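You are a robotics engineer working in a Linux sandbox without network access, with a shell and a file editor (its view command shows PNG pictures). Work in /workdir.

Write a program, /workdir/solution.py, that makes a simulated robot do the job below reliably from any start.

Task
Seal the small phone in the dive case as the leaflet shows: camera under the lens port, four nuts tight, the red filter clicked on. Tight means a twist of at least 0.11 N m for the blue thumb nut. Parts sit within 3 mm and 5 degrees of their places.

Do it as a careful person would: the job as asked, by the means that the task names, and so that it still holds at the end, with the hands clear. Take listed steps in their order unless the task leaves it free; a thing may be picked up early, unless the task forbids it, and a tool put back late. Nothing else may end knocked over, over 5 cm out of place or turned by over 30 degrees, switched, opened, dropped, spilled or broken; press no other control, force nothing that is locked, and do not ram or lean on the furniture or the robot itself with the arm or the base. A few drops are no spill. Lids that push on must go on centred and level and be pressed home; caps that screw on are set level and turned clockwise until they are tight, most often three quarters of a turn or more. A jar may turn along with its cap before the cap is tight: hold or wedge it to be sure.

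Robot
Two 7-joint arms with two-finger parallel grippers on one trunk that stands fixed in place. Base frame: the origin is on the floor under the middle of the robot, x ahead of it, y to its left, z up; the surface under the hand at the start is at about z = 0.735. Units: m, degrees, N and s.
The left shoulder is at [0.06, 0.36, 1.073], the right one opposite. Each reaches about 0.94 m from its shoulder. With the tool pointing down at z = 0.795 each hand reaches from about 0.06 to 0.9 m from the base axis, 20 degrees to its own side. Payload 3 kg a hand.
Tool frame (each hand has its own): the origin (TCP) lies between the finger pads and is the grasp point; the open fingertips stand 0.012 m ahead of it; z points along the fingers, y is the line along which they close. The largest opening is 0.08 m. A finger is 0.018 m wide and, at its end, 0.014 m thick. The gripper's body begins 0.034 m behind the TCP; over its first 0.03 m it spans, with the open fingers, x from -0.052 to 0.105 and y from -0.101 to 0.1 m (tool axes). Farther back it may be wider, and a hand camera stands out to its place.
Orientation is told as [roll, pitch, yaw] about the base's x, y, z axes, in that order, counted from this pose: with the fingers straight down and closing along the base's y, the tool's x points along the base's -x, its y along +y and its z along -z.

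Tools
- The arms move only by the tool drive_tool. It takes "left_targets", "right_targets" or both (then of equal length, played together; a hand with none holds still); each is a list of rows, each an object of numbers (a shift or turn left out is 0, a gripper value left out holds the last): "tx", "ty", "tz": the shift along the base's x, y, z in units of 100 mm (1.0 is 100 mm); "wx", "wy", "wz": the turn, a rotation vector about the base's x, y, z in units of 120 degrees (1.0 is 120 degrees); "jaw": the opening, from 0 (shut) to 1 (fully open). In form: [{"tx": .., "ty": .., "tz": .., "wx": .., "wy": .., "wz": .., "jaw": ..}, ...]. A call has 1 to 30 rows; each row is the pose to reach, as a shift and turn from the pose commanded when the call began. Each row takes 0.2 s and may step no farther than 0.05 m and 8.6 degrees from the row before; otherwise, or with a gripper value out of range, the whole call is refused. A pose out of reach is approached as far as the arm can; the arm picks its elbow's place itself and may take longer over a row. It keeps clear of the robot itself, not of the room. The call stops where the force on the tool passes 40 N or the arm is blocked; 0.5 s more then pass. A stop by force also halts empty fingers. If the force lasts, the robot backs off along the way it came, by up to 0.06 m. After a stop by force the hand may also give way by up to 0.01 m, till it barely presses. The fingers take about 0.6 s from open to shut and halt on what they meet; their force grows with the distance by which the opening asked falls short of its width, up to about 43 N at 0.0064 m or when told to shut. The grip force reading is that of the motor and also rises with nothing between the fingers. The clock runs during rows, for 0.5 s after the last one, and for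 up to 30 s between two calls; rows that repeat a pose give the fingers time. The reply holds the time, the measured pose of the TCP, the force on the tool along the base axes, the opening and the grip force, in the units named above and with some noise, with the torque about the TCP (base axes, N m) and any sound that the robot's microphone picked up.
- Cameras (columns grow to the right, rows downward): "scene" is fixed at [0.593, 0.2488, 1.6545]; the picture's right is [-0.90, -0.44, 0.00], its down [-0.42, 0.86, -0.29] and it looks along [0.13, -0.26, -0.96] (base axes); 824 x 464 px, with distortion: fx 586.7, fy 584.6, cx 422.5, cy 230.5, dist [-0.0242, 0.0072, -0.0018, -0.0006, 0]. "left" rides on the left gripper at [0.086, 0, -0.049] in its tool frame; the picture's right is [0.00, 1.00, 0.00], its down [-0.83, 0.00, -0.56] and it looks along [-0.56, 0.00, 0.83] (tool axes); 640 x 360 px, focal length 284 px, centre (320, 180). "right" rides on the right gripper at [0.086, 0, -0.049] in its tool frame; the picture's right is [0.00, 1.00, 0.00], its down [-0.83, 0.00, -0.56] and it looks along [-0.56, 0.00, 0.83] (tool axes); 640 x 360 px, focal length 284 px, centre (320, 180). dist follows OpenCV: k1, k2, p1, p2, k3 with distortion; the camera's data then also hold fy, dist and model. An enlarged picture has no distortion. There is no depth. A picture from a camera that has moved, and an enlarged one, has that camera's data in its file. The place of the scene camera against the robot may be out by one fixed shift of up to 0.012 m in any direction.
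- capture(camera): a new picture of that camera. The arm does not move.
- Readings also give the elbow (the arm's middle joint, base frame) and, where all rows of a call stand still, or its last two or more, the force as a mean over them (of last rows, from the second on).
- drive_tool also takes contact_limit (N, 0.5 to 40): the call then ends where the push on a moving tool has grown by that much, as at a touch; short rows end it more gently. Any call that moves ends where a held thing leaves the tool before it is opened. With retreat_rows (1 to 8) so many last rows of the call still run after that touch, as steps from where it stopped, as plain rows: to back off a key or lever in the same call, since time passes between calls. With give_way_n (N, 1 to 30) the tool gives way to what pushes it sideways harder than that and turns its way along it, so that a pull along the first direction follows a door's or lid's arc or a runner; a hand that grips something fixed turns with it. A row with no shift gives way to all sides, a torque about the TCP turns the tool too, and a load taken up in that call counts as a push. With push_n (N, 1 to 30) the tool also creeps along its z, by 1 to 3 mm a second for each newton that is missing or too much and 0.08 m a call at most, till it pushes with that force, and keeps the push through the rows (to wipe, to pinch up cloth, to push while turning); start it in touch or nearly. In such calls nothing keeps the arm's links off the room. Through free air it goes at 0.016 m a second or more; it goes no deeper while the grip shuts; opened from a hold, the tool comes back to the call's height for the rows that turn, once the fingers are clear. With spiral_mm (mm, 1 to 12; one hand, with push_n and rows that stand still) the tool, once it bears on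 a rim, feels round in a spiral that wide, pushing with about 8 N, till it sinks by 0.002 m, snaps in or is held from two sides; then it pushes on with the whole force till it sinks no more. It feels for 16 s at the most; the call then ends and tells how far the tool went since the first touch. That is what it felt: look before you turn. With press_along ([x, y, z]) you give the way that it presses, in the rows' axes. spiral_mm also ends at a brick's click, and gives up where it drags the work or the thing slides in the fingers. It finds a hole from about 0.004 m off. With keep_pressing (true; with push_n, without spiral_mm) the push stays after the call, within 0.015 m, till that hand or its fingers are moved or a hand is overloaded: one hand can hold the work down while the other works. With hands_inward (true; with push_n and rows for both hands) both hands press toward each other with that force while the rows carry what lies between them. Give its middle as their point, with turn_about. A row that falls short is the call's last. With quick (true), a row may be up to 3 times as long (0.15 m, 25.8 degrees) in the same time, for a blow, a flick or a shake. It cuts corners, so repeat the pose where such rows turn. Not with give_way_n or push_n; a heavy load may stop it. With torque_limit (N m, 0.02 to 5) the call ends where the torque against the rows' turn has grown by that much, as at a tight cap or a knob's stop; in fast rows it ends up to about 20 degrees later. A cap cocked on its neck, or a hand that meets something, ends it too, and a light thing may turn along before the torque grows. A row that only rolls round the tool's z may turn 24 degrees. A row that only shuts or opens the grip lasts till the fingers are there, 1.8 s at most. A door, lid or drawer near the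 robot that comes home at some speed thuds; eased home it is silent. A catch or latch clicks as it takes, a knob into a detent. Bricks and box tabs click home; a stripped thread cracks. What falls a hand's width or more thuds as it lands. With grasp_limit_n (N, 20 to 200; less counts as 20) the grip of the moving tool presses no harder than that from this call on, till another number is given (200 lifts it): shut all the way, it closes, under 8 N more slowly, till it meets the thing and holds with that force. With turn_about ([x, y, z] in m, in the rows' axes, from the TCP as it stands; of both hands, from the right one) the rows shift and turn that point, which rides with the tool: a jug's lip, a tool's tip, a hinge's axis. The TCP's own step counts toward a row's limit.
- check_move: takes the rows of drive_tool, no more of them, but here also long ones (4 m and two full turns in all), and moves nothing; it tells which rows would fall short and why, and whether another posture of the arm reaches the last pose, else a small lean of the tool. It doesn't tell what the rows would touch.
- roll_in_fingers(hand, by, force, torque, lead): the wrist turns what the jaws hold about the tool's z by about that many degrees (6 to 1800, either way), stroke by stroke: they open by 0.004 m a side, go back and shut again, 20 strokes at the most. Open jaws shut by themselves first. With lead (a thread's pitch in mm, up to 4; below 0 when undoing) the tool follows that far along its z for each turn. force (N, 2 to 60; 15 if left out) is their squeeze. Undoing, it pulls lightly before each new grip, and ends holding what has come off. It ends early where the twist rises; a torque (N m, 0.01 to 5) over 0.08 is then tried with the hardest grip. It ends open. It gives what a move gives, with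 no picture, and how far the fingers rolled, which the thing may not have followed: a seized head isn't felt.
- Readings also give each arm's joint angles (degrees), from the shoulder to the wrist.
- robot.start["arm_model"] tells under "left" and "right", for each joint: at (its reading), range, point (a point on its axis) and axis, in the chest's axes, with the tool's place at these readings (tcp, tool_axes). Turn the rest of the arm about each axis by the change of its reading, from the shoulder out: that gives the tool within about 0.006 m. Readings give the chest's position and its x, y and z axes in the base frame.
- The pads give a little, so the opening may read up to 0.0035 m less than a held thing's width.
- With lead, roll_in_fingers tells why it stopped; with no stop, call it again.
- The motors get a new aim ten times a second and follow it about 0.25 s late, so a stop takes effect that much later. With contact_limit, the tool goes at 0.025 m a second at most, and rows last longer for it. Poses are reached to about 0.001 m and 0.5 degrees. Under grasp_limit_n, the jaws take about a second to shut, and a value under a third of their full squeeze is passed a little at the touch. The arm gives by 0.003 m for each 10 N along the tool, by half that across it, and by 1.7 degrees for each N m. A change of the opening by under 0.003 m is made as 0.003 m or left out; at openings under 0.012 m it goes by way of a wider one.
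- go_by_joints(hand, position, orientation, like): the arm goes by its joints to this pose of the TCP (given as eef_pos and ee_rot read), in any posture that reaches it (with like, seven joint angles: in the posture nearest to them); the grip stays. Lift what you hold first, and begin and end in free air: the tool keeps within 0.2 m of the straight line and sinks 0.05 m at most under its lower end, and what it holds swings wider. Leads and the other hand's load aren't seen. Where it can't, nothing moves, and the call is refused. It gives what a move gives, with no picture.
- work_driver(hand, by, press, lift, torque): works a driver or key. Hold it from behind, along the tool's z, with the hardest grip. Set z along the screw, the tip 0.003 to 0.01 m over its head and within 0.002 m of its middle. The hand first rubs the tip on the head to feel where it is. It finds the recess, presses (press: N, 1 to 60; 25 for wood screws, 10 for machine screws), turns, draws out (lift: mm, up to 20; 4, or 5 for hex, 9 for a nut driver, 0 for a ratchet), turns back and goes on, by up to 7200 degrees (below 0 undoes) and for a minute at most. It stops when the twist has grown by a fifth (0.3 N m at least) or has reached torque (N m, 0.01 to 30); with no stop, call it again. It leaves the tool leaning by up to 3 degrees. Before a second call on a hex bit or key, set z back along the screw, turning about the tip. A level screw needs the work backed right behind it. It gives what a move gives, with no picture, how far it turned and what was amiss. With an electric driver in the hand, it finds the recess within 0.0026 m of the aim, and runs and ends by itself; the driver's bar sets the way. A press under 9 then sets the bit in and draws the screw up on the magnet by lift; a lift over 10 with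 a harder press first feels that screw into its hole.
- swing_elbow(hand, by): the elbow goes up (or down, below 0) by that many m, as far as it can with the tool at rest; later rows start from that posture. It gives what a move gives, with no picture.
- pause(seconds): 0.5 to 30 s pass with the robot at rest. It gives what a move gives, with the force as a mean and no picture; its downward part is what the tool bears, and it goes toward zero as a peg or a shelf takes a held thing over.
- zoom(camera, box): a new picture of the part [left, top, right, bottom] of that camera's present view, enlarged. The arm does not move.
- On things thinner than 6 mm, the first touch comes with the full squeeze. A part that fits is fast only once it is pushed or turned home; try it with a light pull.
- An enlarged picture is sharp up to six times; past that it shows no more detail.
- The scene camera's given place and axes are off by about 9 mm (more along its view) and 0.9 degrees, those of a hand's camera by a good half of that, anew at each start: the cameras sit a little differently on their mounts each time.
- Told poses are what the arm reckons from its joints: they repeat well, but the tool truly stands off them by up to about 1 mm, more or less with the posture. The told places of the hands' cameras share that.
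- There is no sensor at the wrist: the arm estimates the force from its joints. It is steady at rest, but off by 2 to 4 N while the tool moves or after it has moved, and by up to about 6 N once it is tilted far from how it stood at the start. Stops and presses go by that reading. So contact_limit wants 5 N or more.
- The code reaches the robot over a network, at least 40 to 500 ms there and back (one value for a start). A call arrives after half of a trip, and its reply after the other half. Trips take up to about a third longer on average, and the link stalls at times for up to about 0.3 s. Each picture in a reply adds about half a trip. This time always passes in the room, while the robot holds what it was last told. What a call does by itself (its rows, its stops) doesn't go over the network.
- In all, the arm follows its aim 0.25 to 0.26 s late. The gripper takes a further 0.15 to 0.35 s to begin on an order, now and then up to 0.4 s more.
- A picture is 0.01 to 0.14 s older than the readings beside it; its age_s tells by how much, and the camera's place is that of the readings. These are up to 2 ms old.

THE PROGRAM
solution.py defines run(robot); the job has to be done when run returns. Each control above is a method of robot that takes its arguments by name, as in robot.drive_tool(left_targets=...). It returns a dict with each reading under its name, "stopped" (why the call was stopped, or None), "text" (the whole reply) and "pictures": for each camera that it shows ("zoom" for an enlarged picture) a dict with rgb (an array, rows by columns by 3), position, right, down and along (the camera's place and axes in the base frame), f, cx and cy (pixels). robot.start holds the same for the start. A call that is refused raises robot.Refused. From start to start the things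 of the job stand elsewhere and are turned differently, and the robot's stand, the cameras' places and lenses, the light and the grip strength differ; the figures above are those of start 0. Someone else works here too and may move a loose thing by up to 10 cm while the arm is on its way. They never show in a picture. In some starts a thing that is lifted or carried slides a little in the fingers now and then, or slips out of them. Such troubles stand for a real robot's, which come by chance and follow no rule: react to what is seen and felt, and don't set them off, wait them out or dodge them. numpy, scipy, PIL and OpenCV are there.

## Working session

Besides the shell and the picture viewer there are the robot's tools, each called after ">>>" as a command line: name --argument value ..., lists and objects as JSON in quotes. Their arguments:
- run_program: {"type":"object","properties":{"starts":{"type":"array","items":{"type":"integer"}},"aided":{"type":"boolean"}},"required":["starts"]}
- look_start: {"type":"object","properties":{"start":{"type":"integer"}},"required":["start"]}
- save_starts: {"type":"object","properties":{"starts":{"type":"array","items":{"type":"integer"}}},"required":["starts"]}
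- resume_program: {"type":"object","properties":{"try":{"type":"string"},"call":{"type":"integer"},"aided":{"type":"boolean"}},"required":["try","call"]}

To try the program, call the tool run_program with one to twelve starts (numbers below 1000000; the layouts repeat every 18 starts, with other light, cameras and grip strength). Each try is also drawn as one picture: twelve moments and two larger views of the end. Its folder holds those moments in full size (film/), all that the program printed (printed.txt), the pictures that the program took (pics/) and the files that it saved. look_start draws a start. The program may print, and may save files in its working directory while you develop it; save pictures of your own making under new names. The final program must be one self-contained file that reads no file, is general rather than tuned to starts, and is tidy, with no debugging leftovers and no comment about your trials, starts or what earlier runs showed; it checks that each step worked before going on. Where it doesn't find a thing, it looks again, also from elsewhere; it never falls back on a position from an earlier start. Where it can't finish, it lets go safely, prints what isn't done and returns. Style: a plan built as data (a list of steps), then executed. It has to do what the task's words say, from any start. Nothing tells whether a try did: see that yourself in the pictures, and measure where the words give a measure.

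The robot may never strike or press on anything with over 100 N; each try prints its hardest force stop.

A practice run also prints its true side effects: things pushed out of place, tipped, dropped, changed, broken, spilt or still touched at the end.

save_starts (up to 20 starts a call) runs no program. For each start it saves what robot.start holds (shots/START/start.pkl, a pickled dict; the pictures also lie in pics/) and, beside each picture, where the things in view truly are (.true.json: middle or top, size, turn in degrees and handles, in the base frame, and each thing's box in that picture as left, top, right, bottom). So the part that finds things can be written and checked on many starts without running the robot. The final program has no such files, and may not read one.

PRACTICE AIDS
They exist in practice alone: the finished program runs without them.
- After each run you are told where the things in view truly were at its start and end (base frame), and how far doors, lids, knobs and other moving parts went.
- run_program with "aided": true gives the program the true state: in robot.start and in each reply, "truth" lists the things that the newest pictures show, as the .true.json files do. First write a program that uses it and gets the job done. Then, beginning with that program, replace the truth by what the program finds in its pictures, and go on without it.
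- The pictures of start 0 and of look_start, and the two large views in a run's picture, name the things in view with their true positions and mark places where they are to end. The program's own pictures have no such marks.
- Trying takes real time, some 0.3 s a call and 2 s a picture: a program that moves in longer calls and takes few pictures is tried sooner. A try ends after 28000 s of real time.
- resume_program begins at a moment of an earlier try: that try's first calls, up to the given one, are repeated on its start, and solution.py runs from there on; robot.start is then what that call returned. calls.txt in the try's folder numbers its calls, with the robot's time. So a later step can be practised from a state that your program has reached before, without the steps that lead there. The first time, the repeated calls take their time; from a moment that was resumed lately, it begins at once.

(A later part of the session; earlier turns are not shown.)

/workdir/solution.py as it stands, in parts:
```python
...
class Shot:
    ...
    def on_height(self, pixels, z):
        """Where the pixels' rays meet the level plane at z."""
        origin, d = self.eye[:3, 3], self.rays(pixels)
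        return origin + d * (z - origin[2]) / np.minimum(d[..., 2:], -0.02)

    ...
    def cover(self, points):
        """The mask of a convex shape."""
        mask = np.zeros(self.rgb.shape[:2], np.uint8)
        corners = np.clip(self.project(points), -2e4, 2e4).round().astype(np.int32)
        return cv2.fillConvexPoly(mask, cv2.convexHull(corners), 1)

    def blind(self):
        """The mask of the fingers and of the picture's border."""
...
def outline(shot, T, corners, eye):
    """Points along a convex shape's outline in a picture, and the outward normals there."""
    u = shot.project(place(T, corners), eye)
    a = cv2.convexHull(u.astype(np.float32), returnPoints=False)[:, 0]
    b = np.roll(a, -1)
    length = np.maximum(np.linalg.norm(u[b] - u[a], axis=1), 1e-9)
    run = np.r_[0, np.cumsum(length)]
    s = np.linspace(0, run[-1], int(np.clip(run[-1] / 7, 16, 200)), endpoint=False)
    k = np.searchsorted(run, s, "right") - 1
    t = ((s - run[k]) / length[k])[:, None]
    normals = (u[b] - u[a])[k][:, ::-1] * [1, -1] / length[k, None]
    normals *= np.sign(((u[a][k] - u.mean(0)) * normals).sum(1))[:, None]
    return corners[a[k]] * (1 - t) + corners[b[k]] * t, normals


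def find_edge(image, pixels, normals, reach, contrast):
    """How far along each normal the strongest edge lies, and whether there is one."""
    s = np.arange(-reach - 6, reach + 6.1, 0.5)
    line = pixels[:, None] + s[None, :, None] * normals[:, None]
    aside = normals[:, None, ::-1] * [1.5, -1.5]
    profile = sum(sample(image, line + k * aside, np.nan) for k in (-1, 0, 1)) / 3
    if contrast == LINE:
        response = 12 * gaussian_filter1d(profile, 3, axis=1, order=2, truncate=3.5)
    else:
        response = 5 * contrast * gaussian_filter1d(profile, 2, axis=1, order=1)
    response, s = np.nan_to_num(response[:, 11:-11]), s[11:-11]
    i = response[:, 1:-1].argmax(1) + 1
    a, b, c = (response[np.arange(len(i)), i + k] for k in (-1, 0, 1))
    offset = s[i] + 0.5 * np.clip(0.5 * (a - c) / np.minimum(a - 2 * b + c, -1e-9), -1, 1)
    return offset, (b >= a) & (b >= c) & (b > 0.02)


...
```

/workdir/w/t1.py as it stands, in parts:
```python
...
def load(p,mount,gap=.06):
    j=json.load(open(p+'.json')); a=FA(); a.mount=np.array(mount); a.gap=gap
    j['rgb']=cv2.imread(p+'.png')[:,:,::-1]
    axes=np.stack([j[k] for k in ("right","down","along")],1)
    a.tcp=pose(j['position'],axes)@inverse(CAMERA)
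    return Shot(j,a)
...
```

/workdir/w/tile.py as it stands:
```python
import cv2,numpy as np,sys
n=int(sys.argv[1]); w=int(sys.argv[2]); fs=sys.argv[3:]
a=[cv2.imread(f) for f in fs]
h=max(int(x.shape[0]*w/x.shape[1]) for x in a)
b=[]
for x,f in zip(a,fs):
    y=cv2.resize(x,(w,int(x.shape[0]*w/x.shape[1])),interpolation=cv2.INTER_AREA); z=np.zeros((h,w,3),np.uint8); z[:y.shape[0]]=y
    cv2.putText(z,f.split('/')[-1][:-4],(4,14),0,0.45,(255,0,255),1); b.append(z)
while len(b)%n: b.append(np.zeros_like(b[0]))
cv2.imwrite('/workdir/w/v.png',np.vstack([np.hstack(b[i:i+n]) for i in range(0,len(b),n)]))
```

>>> resume_program --try "011_start7" --call 100 --aided true

```text
start 7: the program ran to its end; ended at 362 s after 47 calls; force stops 0; side effects: none; picture: runs/020_start7/film.png
truly, at the start (base frame, m): dive housing middle [0.65, -0.011, 0.756], turned -93.0 degrees; small teal phone middle [0.681, 0.141, 0.745], turned 91.0 degrees; clear housing lid middle [0.686, -0.207, 0.75], turned 147.0 degrees; blue thumb nut middle [0.533, 0.072, 0.746], turned 127.0 degrees; blue thumb nut middle [0.512, 0.031, 0.746], turned 70.0 degrees; blue thumb nut middle [0.526, 0.232, 0.746], turned 157.0 degrees; blue thumb nut middle [0.784, 0.01, 0.744], turned -109.0 degrees; red lens filter middle [0.524, 0.163, 0.747], turned 35.0 degrees; dive case board middle [0.642, -0.01, 0.738], turned -93.0 degrees; dive case leaflet middle [0.941, -0.022, 0.868], turned -82.0 degrees
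truly, at the end (base frame, m): dive housing middle [0.391, 0.004, 0.75], turned -89.0 degrees; small teal phone middle [0.398, 0.005, 0.743], turned -89.0 degrees; clear housing lid middle [0.399, 0.005, 0.76], turned -90.0 degrees; blue thumb nut middle [0.471, 0.043, 0.761], turned 127.0 degrees; blue thumb nut middle [0.512, 0.031, 0.746], turned 70.0 degrees; blue thumb nut middle [0.526, 0.232, 0.746], turned 157.0 degrees; blue thumb nut middle [0.784, 0.01, 0.744], turned -110.0 degrees; red lens filter middle [0.443, 0.005, 0.764], turned 35.0 degrees; dive case board middle [0.642, -0.01, 0.738], turned -93.0 degrees
 [ 0.18  0.3  16.35] yaw -0.24 tilt 0.10 {'handle': 1.0, 'port': 1.0, 'bore': 1.0}
red [523.18 163.75 747.12] yaw 1.89 tilt 1.02 0.08073422782661709
grip 323.3 [0.5236, 0.1636, 0.7558] [0.1, 0.1, -0.1] F [-1.6, -0.4, 0.9] M [0.19, -0.35, 0.03] gap 0.0338 26.2 
in hand [ 0.64 -0.17 -0.84] yaw 1.76 tilt 1.21 0.4216448164302775 [-0.00024 -0.00002  0.00952]
above 330.1 [0.4419, 0.0056, 0.7862] [0.1, 0.1, -0.1] F [-0.5, -1.4, 0.2] M [0.18, -0.11, 0.0] gap 0.0338 25.6 
goal [0.44157373 0.00609794 0.78156755]
down 331.4 [0.4419, 0.0059, 0.7809] [0.1, 0.1, -0.1] F [-0.3, -0.2, 0.5] M [0.26, 0.02, 0.04] gap 0.0338 26.0 ["stopped in row 1 (left hand): the force on the tool changed by as much as was asked; the commanded pose now lies on the row's line, as far along as the tool got"]
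    true red lens filter [0.442, 0.005, 0.773] 35.0 1 [0.766, 0.779] 
    true red lens filter [0.442, 0.005, 0.766] 35.0 0 [0.759, 0.772] 
touch 337.6 [0.4421, 0.0053, 0.7843] [0.1, 0.1, -0.1] F [0.2, -1.1, 2.1] M [0.27, -0.04, 0.0] gap 0.0 20.5 ["stopped in row 3 (left hand): the force on the tool changed by as much as was asked; the commanded pose now lies on the row's line, as far along as the tool got"]
push 10 339.4 [0.4423, 0.0051, 0.784] [0.1, 0.1, -0.1] F [-2.4, 1.4, 12.0] M [0.3, -0.01, 0.0] gap 0.0 20.4 
    true red lens filter [0.443, 0.005, 0.766] 35.0 0 [0.759, 0.772] 
{'stopped': None, 'time_s': 339.4}
push 15 341.3 [0.4423, 0.0051, 0.7839] [0.1, 0.1, -0.1] F [-3.1, 1.9, 14.6] M [0.32, 0.0, 0.01] gap 0.0 20.8 
    true red lens filter [0.443, 0.005, 0.765] 35.0 0 [0.759, 0.772] 
{'stopped': None, 'time_s': 341.3}
push 20 343.2 [0.4423, 0.0054, 0.783] [0.2, 0.1, -0.1] F [-4.2, 2.6, 17.5] M [0.38, 0.06, 0.03] gap 0.0 20.7 ['heard: snap']
    true red lens filter [0.443, 0.005, 0.764] 35.0 0 [0.758, 0.771] 
{'stopped': None, 'time_s': 343.2, 'heard': 'snap'}
push 25 345.1 [0.4423, 0.0053, 0.7829] [0.1, 0.0, -0.1] F [-5.6, 3.9, 24.0] M [0.42, 0.09, 0.03] gap 0.0 20.9 
    true red lens filter [0.443, 0.005, 0.764] 35.0 0 [0.758, 0.771] 
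{'stopped': None, 'time_s': 345.1}
push 30 347.1 [0.4424, 0.0052, 0.7828] [0.1, 0.0, -0.1] F [-7.7, 6.0, 31.2] M [0.47, 0.13, 0.02] gap 0.0 20.3 
    true red lens filter [0.443, 0.005, 0.764] 35.0 0 [0.758, 0.771] 
{'stopped': None, 'time_s': 347.1}
red [442.28   5.87 764.07] yaw 23.91 tilt 0.09 0.08508742755655889
[44.7  -0.1  29.94] yaw 22.81 tilt 0.00
blue [525.5  232.52 745.82] yaw 22.39 tilt 0.59 0.09505644889279807
every row is in reach
```

```bash
cd /workdir; cat runs/020_start7/printed.txt | cut -c1-380; cd runs/020_start7; python ../../w/tile.py 3 600 held_f.png $(ls pics/*zoom.png | tail -7 | head -5)
```

```text
case [397.59   5.11 734.12] yaw 1.10 tilt 0.41 {'body': 0.92, 'gasket': 0.96}
lid [ 0.18  0.3  16.35] yaw -0.24 tilt 0.10 {'handle': 1.0, 'port': 1.0, 'bore': 1.0}
red [523.18 163.75 747.12] yaw 1.89 tilt 1.02 0.08073422782661709
grip 323.3 [0.5236, 0.1636, 0.7558] [0.1, 0.1, -0.1] F [-1.6, -0.4, 0.9] M [0.19, -0.35, 0.03] gap 0.0338 26.2 
in hand [ 0.64 -0.17 -0.84] yaw 1.76 tilt 1.21 0.4216448164302775 [-0.00024 -0.00002  0.00952]
above 330.1 [0.4419, 0.0056, 0.7862] [0.1, 0.1, -0.1] F [-0.5, -1.4, 0.2] M [0.18, -0.11, 0.0] gap 0.0338 25.6 
goal [0.44157373 0.00609794 0.78156755]
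down 331.4 [0.4419, 0.0059, 0.7809] [0.1, 0.1, -0.1] F [-0.3, -0.2, 0.5] M [0.26, 0.02, 0.04] gap 0.0338 26.0 ["stopped in row 1 (left hand): the force on the tool changed by as much as was asked; the commanded pose now lies on the row's line, as far along as the tool got"]
    true red lens filter [0.442, 0.005, 0.773] 35.0 1 [0.766, 0.779] 
    true red lens filter [0.442, 0.005, 0.766] 35.0 0 [0.759, 0.772] 
touch 337.6 [0.4421, 0.0053, 0.7843] [0.1, 0.1, -0.1] F [0.2, -1.1, 2.1] M [0.27, -0.04, 0.0] gap 0.0 20.5 ["stopped in row 3 (left hand): the force on the tool changed by as much as was asked; the commanded pose now lies on the row's line, as far along as the tool got"]
push 10 339.4 [0.4423, 0.0051, 0.784] [0.1, 0.1, -0.1] F [-2.4, 1.4, 12.0] M [0.3, -0.01, 0.0] gap 0.0 20.4 
    true red lens filter [0.443, 0.005, 0.766] 35.0 0 [0.759, 0.772] 
{'stopped': None, 'time_s': 339.4}
push 15 341.3 [0.4423, 0.0051, 0.7839] [0.1, 0.1, -0.1] F [-3.1, 1.9, 14.6] M [0.32, 0.0, 0.01] gap 0.0 20.8 
    true red lens filter [0.443, 0.005, 0.765] 35.0 0 [0.759, 0.772] 
{'stopped': None, 'time_s': 341.3}
push 20 343.2 [0.4423, 0.0054, 0.783] [0.2, 0.1, -0.1] F [-4.2, 2.6, 17.5] M [0.38, 0.06, 0.03] gap 0.0 20.7 ['heard: snap']
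    true red lens filter [0.443, 0.005, 0.764] 35.0 0 [0.758, 0.771] 
{'stopped': None, 'time_s': 343.2, 'heard': 'snap'}
push 25 345.1 [0.4423, 0.0053, 0.7829] [0.1, 0.0, -0.1] F [-5.6, 3.9, 24.0] M [0.42, 0.09, 0.03] gap 0.0 20.9 
    true red lens filter [0.443, 0.005, 0.764] 35.0 0 [0.758, 0.771] 
{'stopped': None, 'time_s': 345.1}
push 30 347.1 [0.4424, 0.0052, 0.7828] [0.1, 0.0, -0.1] F [-7.7, 6.0, 31.2] M [0.47, 0.13, 0.02] gap 0.0 20.3 
    true red lens filter [0.443, 0.005, 0.764] 35.0 0 [0.758, 0.771] 
{'stopped': None, 'time_s': 347.1}
red [442.28   5.87 764.07] yaw 23.91 tilt 0.09 0.08508742755655889
[44.7  -0.1  29.94] yaw 22.81 tilt 0.00
blue [525.5  232.52 745.82] yaw 22.39 tilt 0.59 0.09505644889279807
every row is in reach
```

View /workdir/w/v.png

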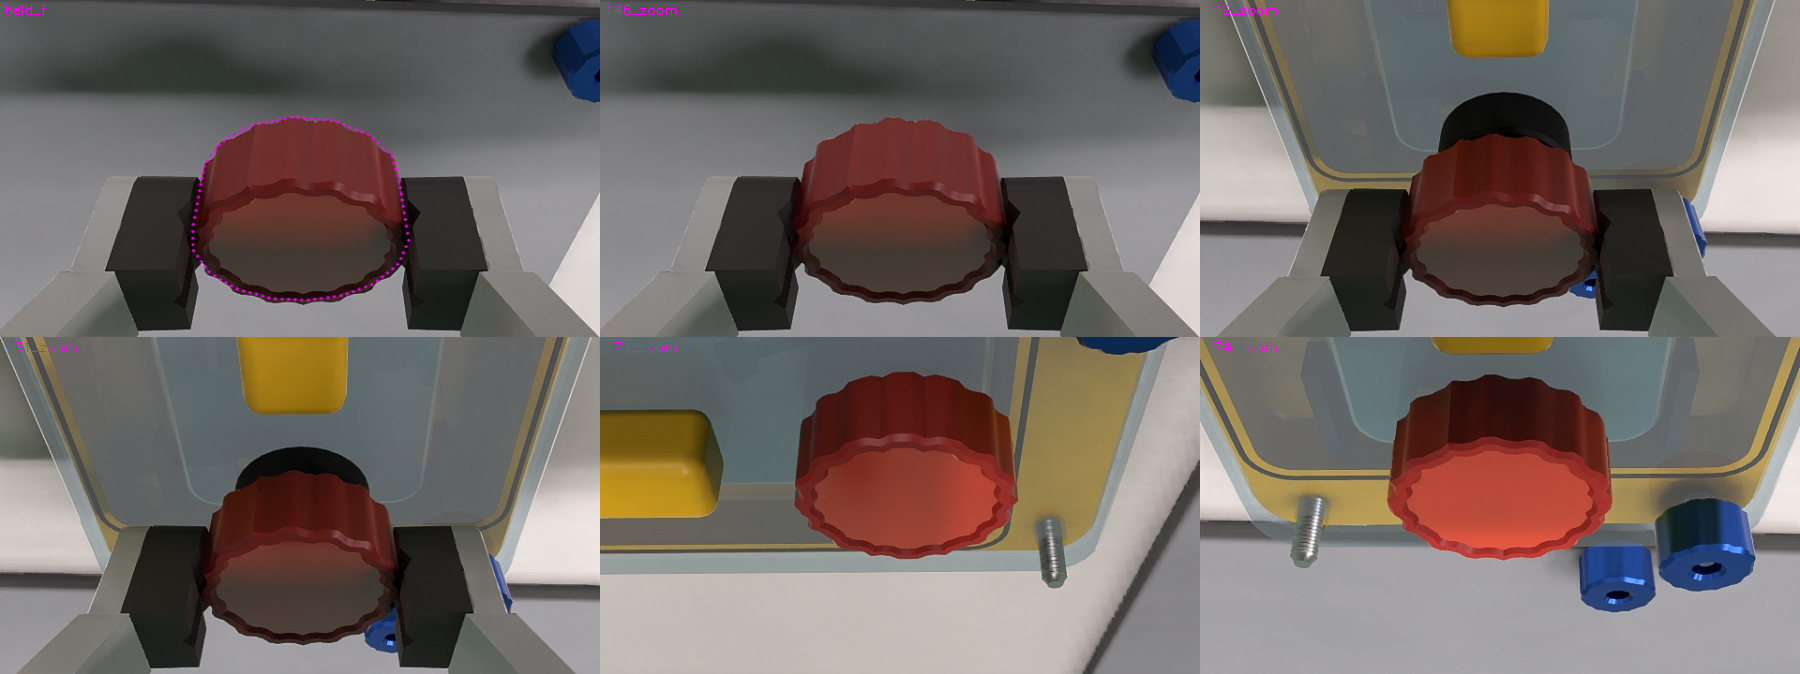

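```bash
cd /workdir; cp -r src w/src_old; cat > src/a_geo.py <<'E'
"""Seal a small phone in its dive case: phone, lid, four thumb nuts, red filter.

Lengths are in metres and poses are 4 x 4 matrices in the base frame. The shapes of the parts are
given in millimetres: x runs toward the camera end and z up. The steps are listed in PLAN.
"""
from collections import namedtuple
from itertools import product

import cv2
import numpy as np
from scipy.ndimage import gaussian_filter1d
from scipy.spatial.transform import Rotation

MM = 1e-3
DEG = np.pi / 180
UP = np.array([0.0, 0.0, 1.0])


class Setback(Exception):
    """A step did not work this time."""


# ---------------------------------------------------------------------------------- geometry

def unit(v):
    return v / max(np.linalg.norm(v), 1e-12)


def dist(a, b):
    return float(np.linalg.norm(np.subtract(a, b)))


def wrap(degrees):
    return (degrees + 180) % 360 - 180


def turn(rotvec):
    return Rotation.from_rotvec(rotvec).as_matrix()


def rotvec(R):
    return Rotation.from_matrix(R).as_rotvec()


def pose(p=(0, 0, 0), R=None):
    T = np.eye(4)
    T[:3, 3] = p
    if R is not None:
        T[:3, :3] = R
    return T


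def level(p=(0, 0, 0), yaw=0.0):
    return pose(p, turn(UP * yaw * DEG))


def pitched(degrees):
    return pose(R=turn([0, degrees * DEG, 0]))


def inverse(T):
    return pose(-T[:3, :3].T @ T[:3, 3], T[:3, :3].T)


def place(T, points):
    return np.asarray(points) @ T[:3, :3].T + T[:3, 3]


def nudged(T, x):
    """T shifted by x[:3] and turned by x[3:], both in its own axes."""
    return T @ pose(x[:3], turn(x[3:6]))


def shifted(T, shift):
    return pose(T[:3, 3] + shift, T[:3, :3])


def apart(S, T):
    """The distance between two poses, seen from above."""
    return dist(S[:2, 3], T[:2, 3])


def yaw_of(T):
    return float(np.arctan2(T[1, 0], T[0, 0]) / DEG)


def angle(a, b):
    return float(np.arccos(np.clip(unit(a) @ unit(b), -1, 1)) / DEG)


def tilt_of(T):
    """The angle between a pose's z axis and the vertical, whichever way the axis points."""
    return float(np.arccos(min(abs(T[2, 2]), 1)) / DEG)


def swing(a, b):
    """The rotation vector of the smallest turn from direction a to direction b."""
    return unit(np.cross(a, b)) * angle(a, b) * DEG


def levelled(T, within):
    """T set exactly upright if it is tilted by no more than so many degrees."""
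    return level(T[:3, 3], yaw_of(T)) if tilt_of(T) <= within else T


def meet(origins, directions):
    """The point nearest to several lines."""
    across = [np.eye(3) - np.outer(unit(d), unit(d)) for d in directions]
    return np.linalg.solve(sum(across), sum(A @ p for A, p in zip(across, origins)))


def spread(shift, tilt):
    """By how much a pose may be off: millimetres along and degrees about its x, y and z."""
    return np.r_[np.multiply(shift, MM), np.multiply(tilt, DEG)]


def solve(residuals, spreads, scale, x, rounds):
    """Robust least squares. Each unknown is drawn toward 0 and may stray by about its spread."""
    stiffness = 1 / np.square(spreads)
    for _ in range(rounds):
        r = residuals(x) / scale
        J = np.stack([(residuals(x + d) / scale - r) / 1e-6 for d in 1e-6 * np.eye(len(x))], 1)
        w = 1 / (1 + r * r)
        x = x - np.linalg.solve(J.T @ (w[:, None] * J) + np.diag(stiffness),
                                J.T @ (w * r) + stiffness * x)
    return x


E
cat > src/b_shapes.py <<'E'
# ------------------------------------------------------------------------------------ shapes

def grid(xs, ys, zs):
    return np.array(list(product(xs, ys, zs))) * MM


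def disc(radius, z, x=0.0):
    t = np.arange(36) * 10 * DEG
    return np.c_[x + radius * np.cos(t), radius * np.sin(t), np.full(len(t), z)] * MM


def plate(length, width, radius, z, x=0.0):
    """A rectangle with rounded corners."""
    return np.array([(x + a * (length / 2 - radius + radius * np.cos(t)),
                      b * (width / 2 - radius + radius * np.sin(t)), z)
                     for a, b, t in product((1, -1), (1, -1), np.linspace(0, np.pi / 2, 6))]) * MM


def stack(*rings):
    return np.vstack(rings)


def knob(radius, height, bevel=0.8):
    """A bevelled cylinder about its own middle."""
    return stack(*[disc(r, side * z) for side in (1, -1)
                   for r, z in ((radius, height / 2 - bevel), (radius - bevel, height / 2))])


TOOL_DOWN = np.diag([-1.0, 1.0, -1.0])
TIP = 12 * MM
HAND = stack(grid((-20, 20), np.linspace(-104, 104, 11), (-34, -90)),
             grid((-53, -36), (-18, 0, 18), (-46, -85)),
             grid((75, 105), (-20, 0, 20), (-42, -85)),
             grid((-50, 50), (-50, 50), (-130, -250)))
FINGER = stack(*[grid((-half, 0, half), (0, thick / 2, thick), [z])
                 for z, half, thick in ((12, 9, 14), (2, 9, 15), (-8, 9, 16), (-34, 11, 27))])


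def fingers(gap):
    """Points on both fingers, in the tool frame."""
    finger = FINGER + [0, gap / 2, 0]
    return finger, finger * [1, -1, 1]


def tool(p=(0, 0, 0), yaw=0.0, lean=(0, 0, 0)):
    """A tool pose: fingers down, turned by yaw degrees, then leaned by a rotation vector."""
    return pose(p, turn(lean) @ turn(UP * yaw * DEG) @ TOOL_DOWN)


def backed(T, by):
    """A tool pose drawn back along the fingers."""
    return T @ pose([0, 0, -by])


# An edge is the outline of a convex shape. The colour grows (RISES) or fades (FALLS) outward
# across the outline, or the outline is a dark LINE. A kind's most striking edge comes first.
Edge = namedtuple("Edge", "corners colour contrast")
RISES, FALLS, LINE = 1, -1, 0
# A solid is an upright block with rounded corners, to keep the hand clear of.
Solid = namedtuple("Solid", "x y length width radius low high")
# A grip is the pose of a tool whose fingers close on the middle of a part's sides.
Grip = namedtuple("Grip", "frame width cost")
# A patch is the coloured area by which a part is spotted.
Patch = namedtuple("Patch", "colour x z length width")
# Bites are how far the fingertips may pass a grip's middle, the best first. A round kind has no edges.
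Kind = namedtuple("Kind", "name body patch edges solids grips bites")


def grips(places, yaws, width, cost=0.0):
    return [Grip(tool(np.array([x, 0, z]) * MM, yaw), width * MM, cost) for (x, z), yaw in product(places, yaws)]


def round_kind(name, colour, diameter, height):
    by_faces = [Grip(pose(R=turn([side * 90 * DEG, 0, 0])) @ pitched(spin), height * MM, 4.0)
                for side, spin in product((1, -1), (0, 180))]
    return Kind(name, knob(diameter / 2 - 0.15, height), Patch(colour, 0, 0, diameter, diameter), [],
                [Solid(0, 0, diameter, diameter, diameter / 2, -height / 2, height / 2)],
                grips([(0, 0)], range(0, 360, 15), diameter) + by_faces, (3.5, 2, 0.5, -1))


STUDS = [(73, 38), (-73, -38), (-73, 38), (73, -38)]
CASE_BODY = stack(plate(166, 100, 11.4, 1), plate(166, 100, 11.4, 15))
CASE_RIM = [Edge(CASE_BODY, "yellow", FALLS), Edge(plate(129, 95.1, 8.1, 16), "light", LINE)]
CASE_FLOOR = [Edge(plate(81.7, 51.5, 3.9, 4.1, x=-14.15), "yellow", RISES),
              Edge(disc(6.5, 4.1, x=46.85), "yellow", RISES)]
CASE = Kind("housing", stack(plate(166, 100, 11, 0), plate(166, 100, 11, 16)), Patch("yellow", 0, 10, 166, 100),
            CASE_RIM + CASE_FLOOR,
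            [Solid(0, 0, 166, 100, 11, 0, 4)]
            + [solid for s in (1, -1) for solid in (Solid(s * 72.5, 0, 21, 100, 0, 0, 16),
                                                    Solid(0, s * 47.5, 144, 5, 0, 0, 16),
                                                    Solid(s * 77, 0, 42, 56, 0, 0, 8.5))]
            + [Solid(x, y, 10, 10, 5, 0, 30) for x, y in STUDS],
            grips([(72.5, 14), (-72.5, 14)], (90, -90), 21), (4, 2.5, 1))
PHONE = Kind("phone", stack(plate(118, 56, 8, 0), plate(118, 56, 8, 9)), Patch("teal", 0, 9, 115, 53),
             [Edge(plate(114.8, 52.8, 6.5, 9), "teal", FALLS), Edge(disc(7.2, 9.1, x=44), "teal", RISES)],
             [Solid(0, 0, 118, 56, 8, 0, 9)],
             grips([(0, 4.5)], (0, 180), 56) + grips([(18, 4.5), (-18, 4.5)], (0, 180), 56, 2.0), (3, 1.5, 0))
HANDLE = stack(*[plate(49.7 - cut, 15.5 - cut, 3 - cut / 2, z, x=-12)
                 for z, cut in ((6.8, 0), (15.2, 0), (16.7, 0.8), (17.8, 3), (18.2, 5.8))])
PORT = stack(disc(13.95, 5.5, x=44.1), disc(13.95, 15, x=44.1))
LID = Kind("lid", stack(plate(166, 100, 11, 0), plate(166, 100, 11, 5)), Patch("yellow", -12, 13, 50, 16),
           [Edge(HANDLE, "yellow", FALLS), Edge(PORT, "light", RISES), Edge(disc(10.2, 15.3, x=44.1), "light", FALLS)],
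           [Solid(0, 0, 166, 100, 11, 0, 5), Solid(-12, 0, 50, 16, 3, 0, 18), Solid(44, 0, 28, 28, 14, 0, 15)],
           grips([(-3, 11.5)], [180], 15.5) + grips([(-3, 11.5)], [0], 15.5, 1.5), (4, 2.5, 1))
NUT = round_kind("nut", "blue", 18, 11)
FILTER = round_kind("filter", "red", 35, 13)
BOARD_DEPTH, BOARD_WIDTH, BOARD_HEIGHT = 270, 520, 6
BOARD_BODY = grid((-BOARD_DEPTH / 2, BOARD_DEPTH / 2), (-BOARD_WIDTH / 2, BOARD_WIDTH / 2), (0, BOARD_HEIGHT))
BOARD_SOLID = Solid(0, 0, BOARD_DEPTH + 5, BOARD_WIDTH + 5, 0, -50, BOARD_HEIGHT - 0.5)


def distance_to(solids, T, points):
    """How near the points come to the solids of a thing at pose T."""
    u, v, w = (place(inverse(T), points) / MM).T
    x, y, length, width, radius, low, high = np.array(solids, float).T[..., None]
    q = np.stack([abs(u - x) - length / 2 + radius, abs(v - y) - width / 2 + radius])
    beside = np.linalg.norm(np.maximum(q, 0), axis=0) + np.minimum(q.max(0), 0) - radius
    return float(np.maximum(beside, np.maximum(low - w, w - high)).min()) * MM


E
cat > src/c_vision.py <<'E'
# ------------------------------------------------------------------------------------ vision

PICTURE = np.array([640, 360])
COLOURS = {
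    "yellow": lambda r, g, b: np.minimum(r, g) - b,
    "teal": lambda r, g, b: np.minimum(g, b) - r - abs(g - b),
    "blue": lambda r, g, b: b - np.maximum(r, g),
    "red": lambda r, g, b: r - np.maximum(g, b) - abs(g - b),
}
VIVID = 0.09
FAN = np.array([[np.cos(t), np.sin(t)] for t in np.arange(72) * 5 * DEG])
Fit = namedtuple("Fit", "pose quality mount")


class Shot:
    """A picture from a hand's camera, with the camera's place. blind masks the fingers and the border."""

    def __init__(self, picture, arm):
        self.rgb = picture["rgb"].astype(np.float32)
        self.f, self.centre = picture["f"], np.array([picture["cx"], picture["cy"]]) - 0.5
        axes = np.stack([picture[k] for k in ("right", "down", "along")], 1)
        self.told = pose(picture["position"], Rotation.from_matrix(axes).as_matrix())
        self.mount, self.eye = arm.mount, nudged(self.told, arm.mount)
        self.channels = {}
        self.blind = np.ones(self.rgb.shape[:2], np.uint8)
        self.blind[3:-3, 3:-3] = 0
        for finger in fingers(arm.gap):
            self.hide(place(arm.tcp, finger))

    def project(self, points, eye=None):
        eye = self.eye if eye is None else eye
        d = (np.asarray(points) - eye[:3, 3]) @ eye[:3, :3]
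        return d[..., :2] / np.maximum(d[..., 2:], 5 * MM) * self.f + self.centre

    def on_height(self, pixels, z):
        """Where the pixels' rays meet the level plane at z."""
        d = np.c_[(pixels - self.centre) / self.f, np.ones(len(pixels))] @ self.eye[:3, :3].T
        return self.eye[:3, 3] + d * (z - self.eye[2, 3]) / np.minimum(d[:, 2:], -0.02)

    def scale(self, point):
        """Pixels to the metre at a point."""
        return self.f / dist(self.eye[:3, 3], point)

    def channel(self, colour):
        if colour not in self.channels:
            total = self.rgb.sum(2) + 60
            self.channels[colour] = (np.log(total) / 3 if colour == "light" else
                                     np.maximum(COLOURS[colour](*self.rgb.transpose(2, 0, 1)) / total, 0))
        return self.channels[colour]

    def vivid(self, colour):
        """The mask of a colour, without specks."""
        mask = (self.channel(colour) > VIVID).astype(np.uint8)
        return mask & cv2.dilate(cv2.erode(mask, np.ones((2, 2))), np.ones((5, 5)))

    def cover(self, points):
        """The mask of a convex shape."""
        corners = np.clip(self.project(points), -2e4, 2e4).round().astype(np.int32)
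        return cv2.fillConvexPoly(np.zeros_like(self.blind), cv2.convexHull(corners), 1)

    def hide(self, points):
        self.blind |= self.cover(points)

    def shows(self, pixels):
        return sample(self.blind, pixels[None], 1)[0] == 0


def sample(image, pixels, outside):
    pixels = pixels.astype(np.float32)
    return cv2.remap(image, pixels[..., 0], pixels[..., 1], cv2.INTER_LINEAR, borderValue=outside)


def grown(mask, pixels):
    return (cv2.distanceTransform(1 - mask, cv2.DIST_L2, 3) <= pixels).astype(np.uint8)


def hull_of(mask):
    return cv2.convexHull(cv2.findNonZero(mask)).reshape(-1, 2).astype(float)


def patches(shot, patch, z):
    """The level pose, on the plane at z, of each whole area that has a patch's colour and about its size."""
    mask = shot.vivid(patch.colour)
    scale = shot.scale(shot.on_height(PICTURE[None] / 2, z)[0])
    count, labels, stats, _ = cv2.connectedComponentsWithStats(grown(mask, patch.length / 25 * MM * scale))
    found = []
    for k in 1 + np.argsort(-stats[1:, cv2.CC_STAT_AREA])[:30]:
        hull = hull_of(mask * (labels == k))
        (x, y), sides, heading = cv2.minAreaRect((shot.on_height(hull, z)[:, :2] / MM).astype(np.float32))
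        fits = all(0.55 * size < side < 1.2 * size + 16 for side, size in zip(sorted(sides), (patch.width, patch.length)))
        if fits and shot.shows(hull + 2 * np.sign(hull - hull.mean(0))).all():
            found.append(level([x * MM, y * MM, z], heading + 90 * (sides[0] < sides[1])))
    return found


def outline(shot, T, corners, eye):
    """Points along a convex shape's outline in a picture, and the outward normals there."""
    u = shot.project(place(T, corners), eye)
    a = cv2.convexHull(u.astype(np.float32), returnPoints=False).ravel()
    b = np.roll(a, -1)
    length = np.maximum(np.linalg.norm(u[b] - u[a], axis=1), 1e-9)
    run = np.r_[0, np.cumsum(length)]
    s = np.linspace(0, run[-1], int(np.clip(run[-1] / 7, 16, 300)), endpoint=False)
    k = np.searchsorted(run, s, "right") - 1
    t = ((s - run[k]) / length[k])[:, None]
    normals = (u[b] - u[a])[k][:, ::-1] * [1, -1] / length[k, None]
    normals *= np.sign(((u[a][k] - u.mean(0)) * normals).sum(1))[:, None]
    return corners[a[k]] * (1 - t) + corners[b[k]] * t, normals


def find_edge(image, pixels, normals, reach, contrast):
    """How far along each normal the strongest edge lies, and whether there is one."""
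    s = np.arange(-reach - 6, reach + 6.1, 0.5)
    line = pixels[:, None] + s[None, :, None] * normals[:, None]
    aside = normals[:, None, ::-1] * [1.5, -1.5]
    profile = sum(sample(image, line + k * aside, np.nan) for k in (-1, 0, 1)) / 3
    if contrast == LINE:
        response = 12 * gaussian_filter1d(profile, 3, axis=1, order=2, truncate=3.5)
    else:
        response = 5 * contrast * gaussian_filter1d(profile, 2, axis=1, order=1)
    response, s = np.nan_to_num(response[:, 11:-11]), s[11:-11]
    i = response[:, 1:-1].argmax(1) + 1
    a, b, c = (response[np.arange(len(i)), i + k] for k in (-1, 0, 1))
    offset = s[i] + 0.5 * np.clip(0.5 * (a - c) / np.minimum(a - 2 * b + c, -1e-9), -1, 1)
    return offset, (b >= a) & (b >= c) & (b > 0.02)


def fit_edges(shots, edges, T, spreads, reach):
    """Fits a shape's edges to the pictures, searching within reach at first and then ever nearer.

    The quality is the least share of an edge that is found where the pose puts it. With twelve
    spreads, the last six let the mount of the camera that took the pictures be fitted as well.
    """
    def eyes(x):
        return [shot.eye if len(x) == 6 else nudged(shot.told, shot.mount + x[6:]) for shot in shots]

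    def residuals(x):
        at, eye = nudged(T, x), eyes(x)
        return np.concatenate([((shots[i].project(place(at, points), eye[i]) - seen) * normals).sum(1)
                               for i, points, seen, normals in matches])

    x = np.zeros(len(spreads))
    for reach in np.geomspace(reach, 0.5 * MM, 3 + int(np.log2(reach / MM))):
        at, matches, owners, scales, in_view = nudged(T, x), [], [], [], np.zeros(len(edges))
        for (i, eye), (k, edge) in product(enumerate(eyes(x)), enumerate(edges[:1] if reach > 5 * MM else edges)):
            points, normals = outline(shots[i], at, edge.corners, eye)
            pixels = shots[i].project(place(at, points), eye)
            span = int(np.clip(reach * shots[i].scale(place(at, edge.corners.mean(0))), 3, 80))
            offset, found = find_edge(shots[i].channel(edge.colour), pixels, normals, span, edge.contrast)
            seen, visible = pixels + offset[:, None] * normals, shots[i].shows(pixels)
            found &= visible & shots[i].shows(seen)
            matches.append((i, points[found], seen[found], normals[found]))
            owners += [k] * found.sum()
            scales += [max(0.7, span / 6)] * found.sum()
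            in_view[k] += visible.sum()
        if len(owners) < 15:
            return Fit(T, 0.0, shots[0].mount)
        x = solve(residuals, spreads, np.array(scales), x, 4)
    close = np.bincount(np.array(owners)[abs(residuals(x)) < 2.5 * np.array(scales)], minlength=len(edges))
    shares = (close / np.maximum(in_view, 1))[in_view >= min(12, in_view.max())]
    return Fit(nudged(T, x), shares.min(), shots[0].mount + (x[6:] if len(x) > 6 else 0))


def silhouette(shot, colour, corners, slack):
    """How far a colour extends, in each direction of FAN, within slack of a shape's place in a
    picture, and in which of those directions nothing cuts it off."""
    mask = shot.vivid(colour) & grown(shot.cover(corners), slack * shot.scale(corners.mean(0)))
    if mask.sum() < 30:
        return np.zeros(len(FAN)), np.zeros(len(FAN), bool)
    hull = hull_of(mask)
    along = hull @ FAN.T
    return along.max(0), shot.shows(hull[along.argmax(0)] + 2 * FAN)


def fit_knob(shots, kind, T, spreads, reach):
    """Fits a round part to its silhouettes. The quality is the share of them that agrees with the pose."""
    def residuals(x):
        corners = place(nudged(T, x), kind.body)
        return np.concatenate([((shot.project(corners) @ FAN.T).max(0) - extent)[free] / shot.scale(T[:3, 3])
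                               for shot, (extent, free) in zip(shots, seen)])

    x = np.zeros(6)
    for slack, scale in ((reach, 2 * MM), (reach, 0.6 * MM), (2 * MM, 0.3 * MM), (1.2 * MM, 0.15 * MM)):
        seen = [silhouette(shot, kind.patch.colour, place(nudged(T, x), kind.body), slack) for shot in shots]
        if min(free.sum() for _, free in seen) < len(FAN) / 3:
            return Fit(T, 0.0, None)
        x = solve(residuals, spreads, scale, x, 3)
    return Fit(nudged(T, x), float(np.mean(1 / (1 + np.square(residuals(x) / (0.35 * MM))))), None)


def find_board(shots, z):
    """The pose of the grey board: the place where its outline best matches the pictures' contrasts."""
    cell = 4 * MM
    xs, ys = np.arange(0.3, 1.1, cell), np.arange(-0.65, 0.65, cell)
    plane = np.stack(np.meshgrid(xs, ys, [z + BOARD_HEIGHT / 2 * MM], indexing="ij"), -1)[:, :, 0]
    slopes = 0
    for shot in shots:
        light = sample(np.where(shot.blind, np.nan, shot.channel("light")), shot.project(plane), np.nan)
        slopes += np.clip(np.nan_to_num(np.gradient(cv2.GaussianBlur(light, (5, 5), 1.2))), -0.01, 0.01)
    places = []
    for yaw in np.arange(-18, 18.1, 1.5):
        corners = place(level(yaw=yaw), BOARD_BODY)[:, 1::-1] / cell + 80
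        shape = cv2.fillConvexPoly(np.ones((161, 161), np.float32), cv2.convexHull(corners.round().astype(np.int32)), 0)
        match = sum(cv2.filter2D(slope, -1, kernel, borderType=cv2.BORDER_CONSTANT)
                    for slope, kernel in zip(slopes, np.gradient(shape)))
        i, j = np.unravel_index(match.argmax(), match.shape)
        places.append((match.max(), level([xs[i], ys[j], z], yaw)))
    rough = max(places, key=lambda entry: entry[0])[1]
    return fit_edges(shots, [Edge(BOARD_BODY, "light", RISES)], rough, spread((9, 9, 0.01), (0.01, 0.01, 2)), 8 * MM)


E
cat > src/d_arm.py <<'E'
# -------------------------------------------------------------------------------------- arms

CAMERA = pose([0.086, 0, -0.049], np.array([[0, -0.8264, -0.5631], [1, 0, 0], [0, -0.5631, 0.8264]]))
FOCAL = 283.9
WIDEST = 80 * MM


class Link:
    """The robot and its newest readings."""

    def __init__(self, robot):
        self.robot, self.readings = robot, robot.start

    def call(self, control, **arguments):
        try:
            reply = getattr(self.robot, control)(**arguments)
        except self.robot.Refused as refusal:
            raise Setback(f"{control} was refused: {refusal}") from refusal
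        if "left_eef_pos" in reply:
            self.readings = reply
        return reply


class Arm:
    """One arm with its camera.

    aim is the pose last commanded and mount the camera's mounting error. load is the thing in
    the fingers and held that thing's pose in the tool frame.
    """

    def __init__(self, link, side):
        self.link, self.side = link, side
        self.sign = 1 if side == "left" else -1
        self.shoulder = np.add(link.readings["chest position"], link.robot.start["arm_model"][side]["point"][0])
        self.home = tool([0.4, 0.36 * self.sign, 1.05])
        self.aim, self.mount = self.tcp, np.zeros(6)
        self.load = self.held = None

    def reading(self, name):
        return np.array(self.link.readings[f"{self.side}_{name}"])

    @property
    def tcp(self):
        R = Rotation.from_euler("xyz", self.reading("ee_rot"), degrees=True).as_matrix()
        return pose(self.reading("eef_pos"), R @ TOOL_DOWN)

    @property
    def gap(self):
        return float(self.reading("finger_gap"))

    def easy_yaw(self, T):
        """The yaw in the middle of the wrist's range at a place."""
        dx, dy = T[:2, 3] - self.shoulder[:2]
        return float(np.arctan2(dy, dx) / DEG) - 45 * self.sign

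    def attitude(self, T):
        """The lean of a tool pose and its yaw, counted the way round that the wrist can take."""
        lean, easy = swing(-UP, T[:3, 2]), self.easy_yaw(T)
        return lean, easy + wrap(yaw_of(turn(-lean) @ T[:3, :3] @ TOOL_DOWN) - easy)

    def stretch(self, T):
        """The distance from the shoulder to the wrist at a tool pose."""
        v = place(T, [0, 0, -0.207]) - self.shoulder
        along = v @ T[:3, 2]
        return float(np.hypot(np.sqrt(max(v @ v - along ** 2, 0)) - 0.088, along))

    def strain(self, T):
        """The cost of a tool pose: 0 with the arm at ease, infinite beyond its reach."""
        stretch = self.stretch(T)
        if not 0.21 < stretch < 0.712:
            return np.inf
        twist = abs(self.attitude(T)[1] - self.easy_yaw(T))
        return np.inf if twist > 135 else max(stretch - 0.66, 0) / 0.03 + max(twist - 80, 0) / 50

    def path(self, start, goal, step, turn_step=8.0):
        """Evenly spaced poses from start to goal."""
        (lean0, yaw0), (lean1, yaw1) = self.attitude(start), self.attitude(goal)
        swept = dist(lean0, lean1) / DEG + abs(yaw1 - yaw0)
        count = int(max(dist(start[:3, 3], goal[:3, 3]) / step, swept / turn_step)) + 1
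        return [tool(start[:3, 3] * (1 - t) + goal[:3, 3] * t, yaw0 * (1 - t) + yaw1 * t, lean0 * (1 - t) + lean1 * t)
                for t in np.arange(1, count + 1) / count]

    def route(self, goals, step, turn_step):
        poses = [self.aim]
        for goal in goals:
            poses += self.path(poses[-1], goal, step, turn_step)
        return poses[1:]

    def rows(self, poses, gap=None):
        rows = []
        for T in poses:
            move = np.r_[(T[:3, 3] - self.aim[:3, 3]) * 10, rotvec(T[:3, :3] @ self.aim[:3, :3].T) / (120 * DEG)]
            rows.append(dict(zip(("tx", "ty", "tz", "wx", "wy", "wz"), move.tolist())))
            if gap is not None:
                rows[-1]["jaw"] = float(np.clip(gap / WIDEST, 0, 1))
        return {f"{self.side}_targets": rows}

    def can_reach(self, *goals):
        rows = self.rows(self.route(goals, 0.1, 30)[:30])
        return "fall short" not in self.link.call("check_move", **rows)["text"]

    def follow(self, poses, gap=None, **options):
        """Drives through the poses; gives why the arm stopped short, or None."""
        for k in range(0, len(poses), 20):
            part = poses[k:k + 20]
            reply = self.link.call("drive_tool", **self.rows(part, gap), **options)
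            short = reply["stopped"] or ("out of reach" if "out of reach" in reply["text"] else None)
            self.aim = self.tcp if short or "push_n" in options else part[-1]
            if self.load is not None and gap is None and self.gap < 5 * MM:
                thing, self.load = self.load, None
                raise Setback(f"the {thing.kind.name} slipped out of the fingers")
            if short:
                return short
        return None

    def move(self, *goals, step=40 * MM, gap=None):
        poses = self.route(goals, step, 8.4)
        short = self.follow(poses + poses[-1:], gap)
        if short:
            raise Setback(f"the {self.side} arm stopped: {short}")

    def settle(self, goal):
        """Moves to a near pose and trims the aim if the tool comes to rest too far off it."""
        self.move(goal, step=8 * MM)
        error = goal[:3, 3] - self.tcp[:3, 3]
        if np.linalg.norm(error[:2]) > 0.6 * MM:
            self.move(shifted(self.aim, 0.7 * error))

    def feel(self, shift, force):
        """Moves straight on until it meets so many newtons; gives how far it fell short."""
        start, way = self.aim, unit(shift)
        if not self.follow(self.route([shifted(start, shift)], 25 * MM, 8.4), contact_limit=force):
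            return 0.0
        gone = (self.tcp - start)[:3, 3] @ way
        self.aim = shifted(start, way * gone)
        return float(np.linalg.norm(shift) - gone)

    def press(self, force, **options):
        """Pushes along the fingers with so many newtons; gives what was heard."""
        self.follow([self.aim] * 7, push_n=force, **options)
        return self.link.readings.get("heard") or ""

    def jaws(self, gap):
        self.follow([self.aim] * 2, gap)

    def roll(self, degrees, squeeze, torque, lead):
        """Turns the thing between the fingers clockwise; gives how far, and whether it met the torque."""
        reply = self.link.call("roll_in_fingers", hand=self.side, by=float(degrees), force=squeeze,
                               torque=torque, lead=lead)
        self.aim = self.tcp
        if reply["stopped"] and "twist" not in reply["stopped"]:
            raise Setback(f"turning stopped: {reply['stopped']}")
        return reply["fingers rolled"], bool(reply["stopped"])

    def look(self, points=None, margin=0.0):
        """A picture, enlarged to take in just the points and a margin round them if there are any."""
        if points is not None:
            d = place(inverse(nudged(self.tcp @ CAMERA, self.mount)), points)
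            depth = np.maximum(d[:, 2:], 5 * MM)
            low, high = (np.clip(pick((d[:, :2] + side * margin) / depth, 0) * FOCAL + PICTURE / 2, 0, PICTURE)
                         for pick, side in ((np.min, -1), (np.max, 1)))
            size = PICTURE * max(((high - low) / PICTURE).max(), 1 / 6)
            if size[0] < 0.9 * PICTURE[0]:
                corner = np.clip((low + high - size) / 2, 0, PICTURE - size)
                reply = self.link.call("zoom", camera=self.side, box=np.r_[corner, corner + size].tolist())
                return Shot(reply["pictures"]["zoom"], self)
        return Shot(self.link.call("capture", camera=self.side)["pictures"][self.side], self)


E
python - <<'E'
import glob
exec(''.join(open(f).read() for f in sorted(glob.glob('/workdir/src/[a-d]_*.py'))))
print(cv2.__version__, np.__version__, len(NUT.grips), HAND.shape)
E
```

```text
4.12.0 2.3.5 28 (76, 3)
```

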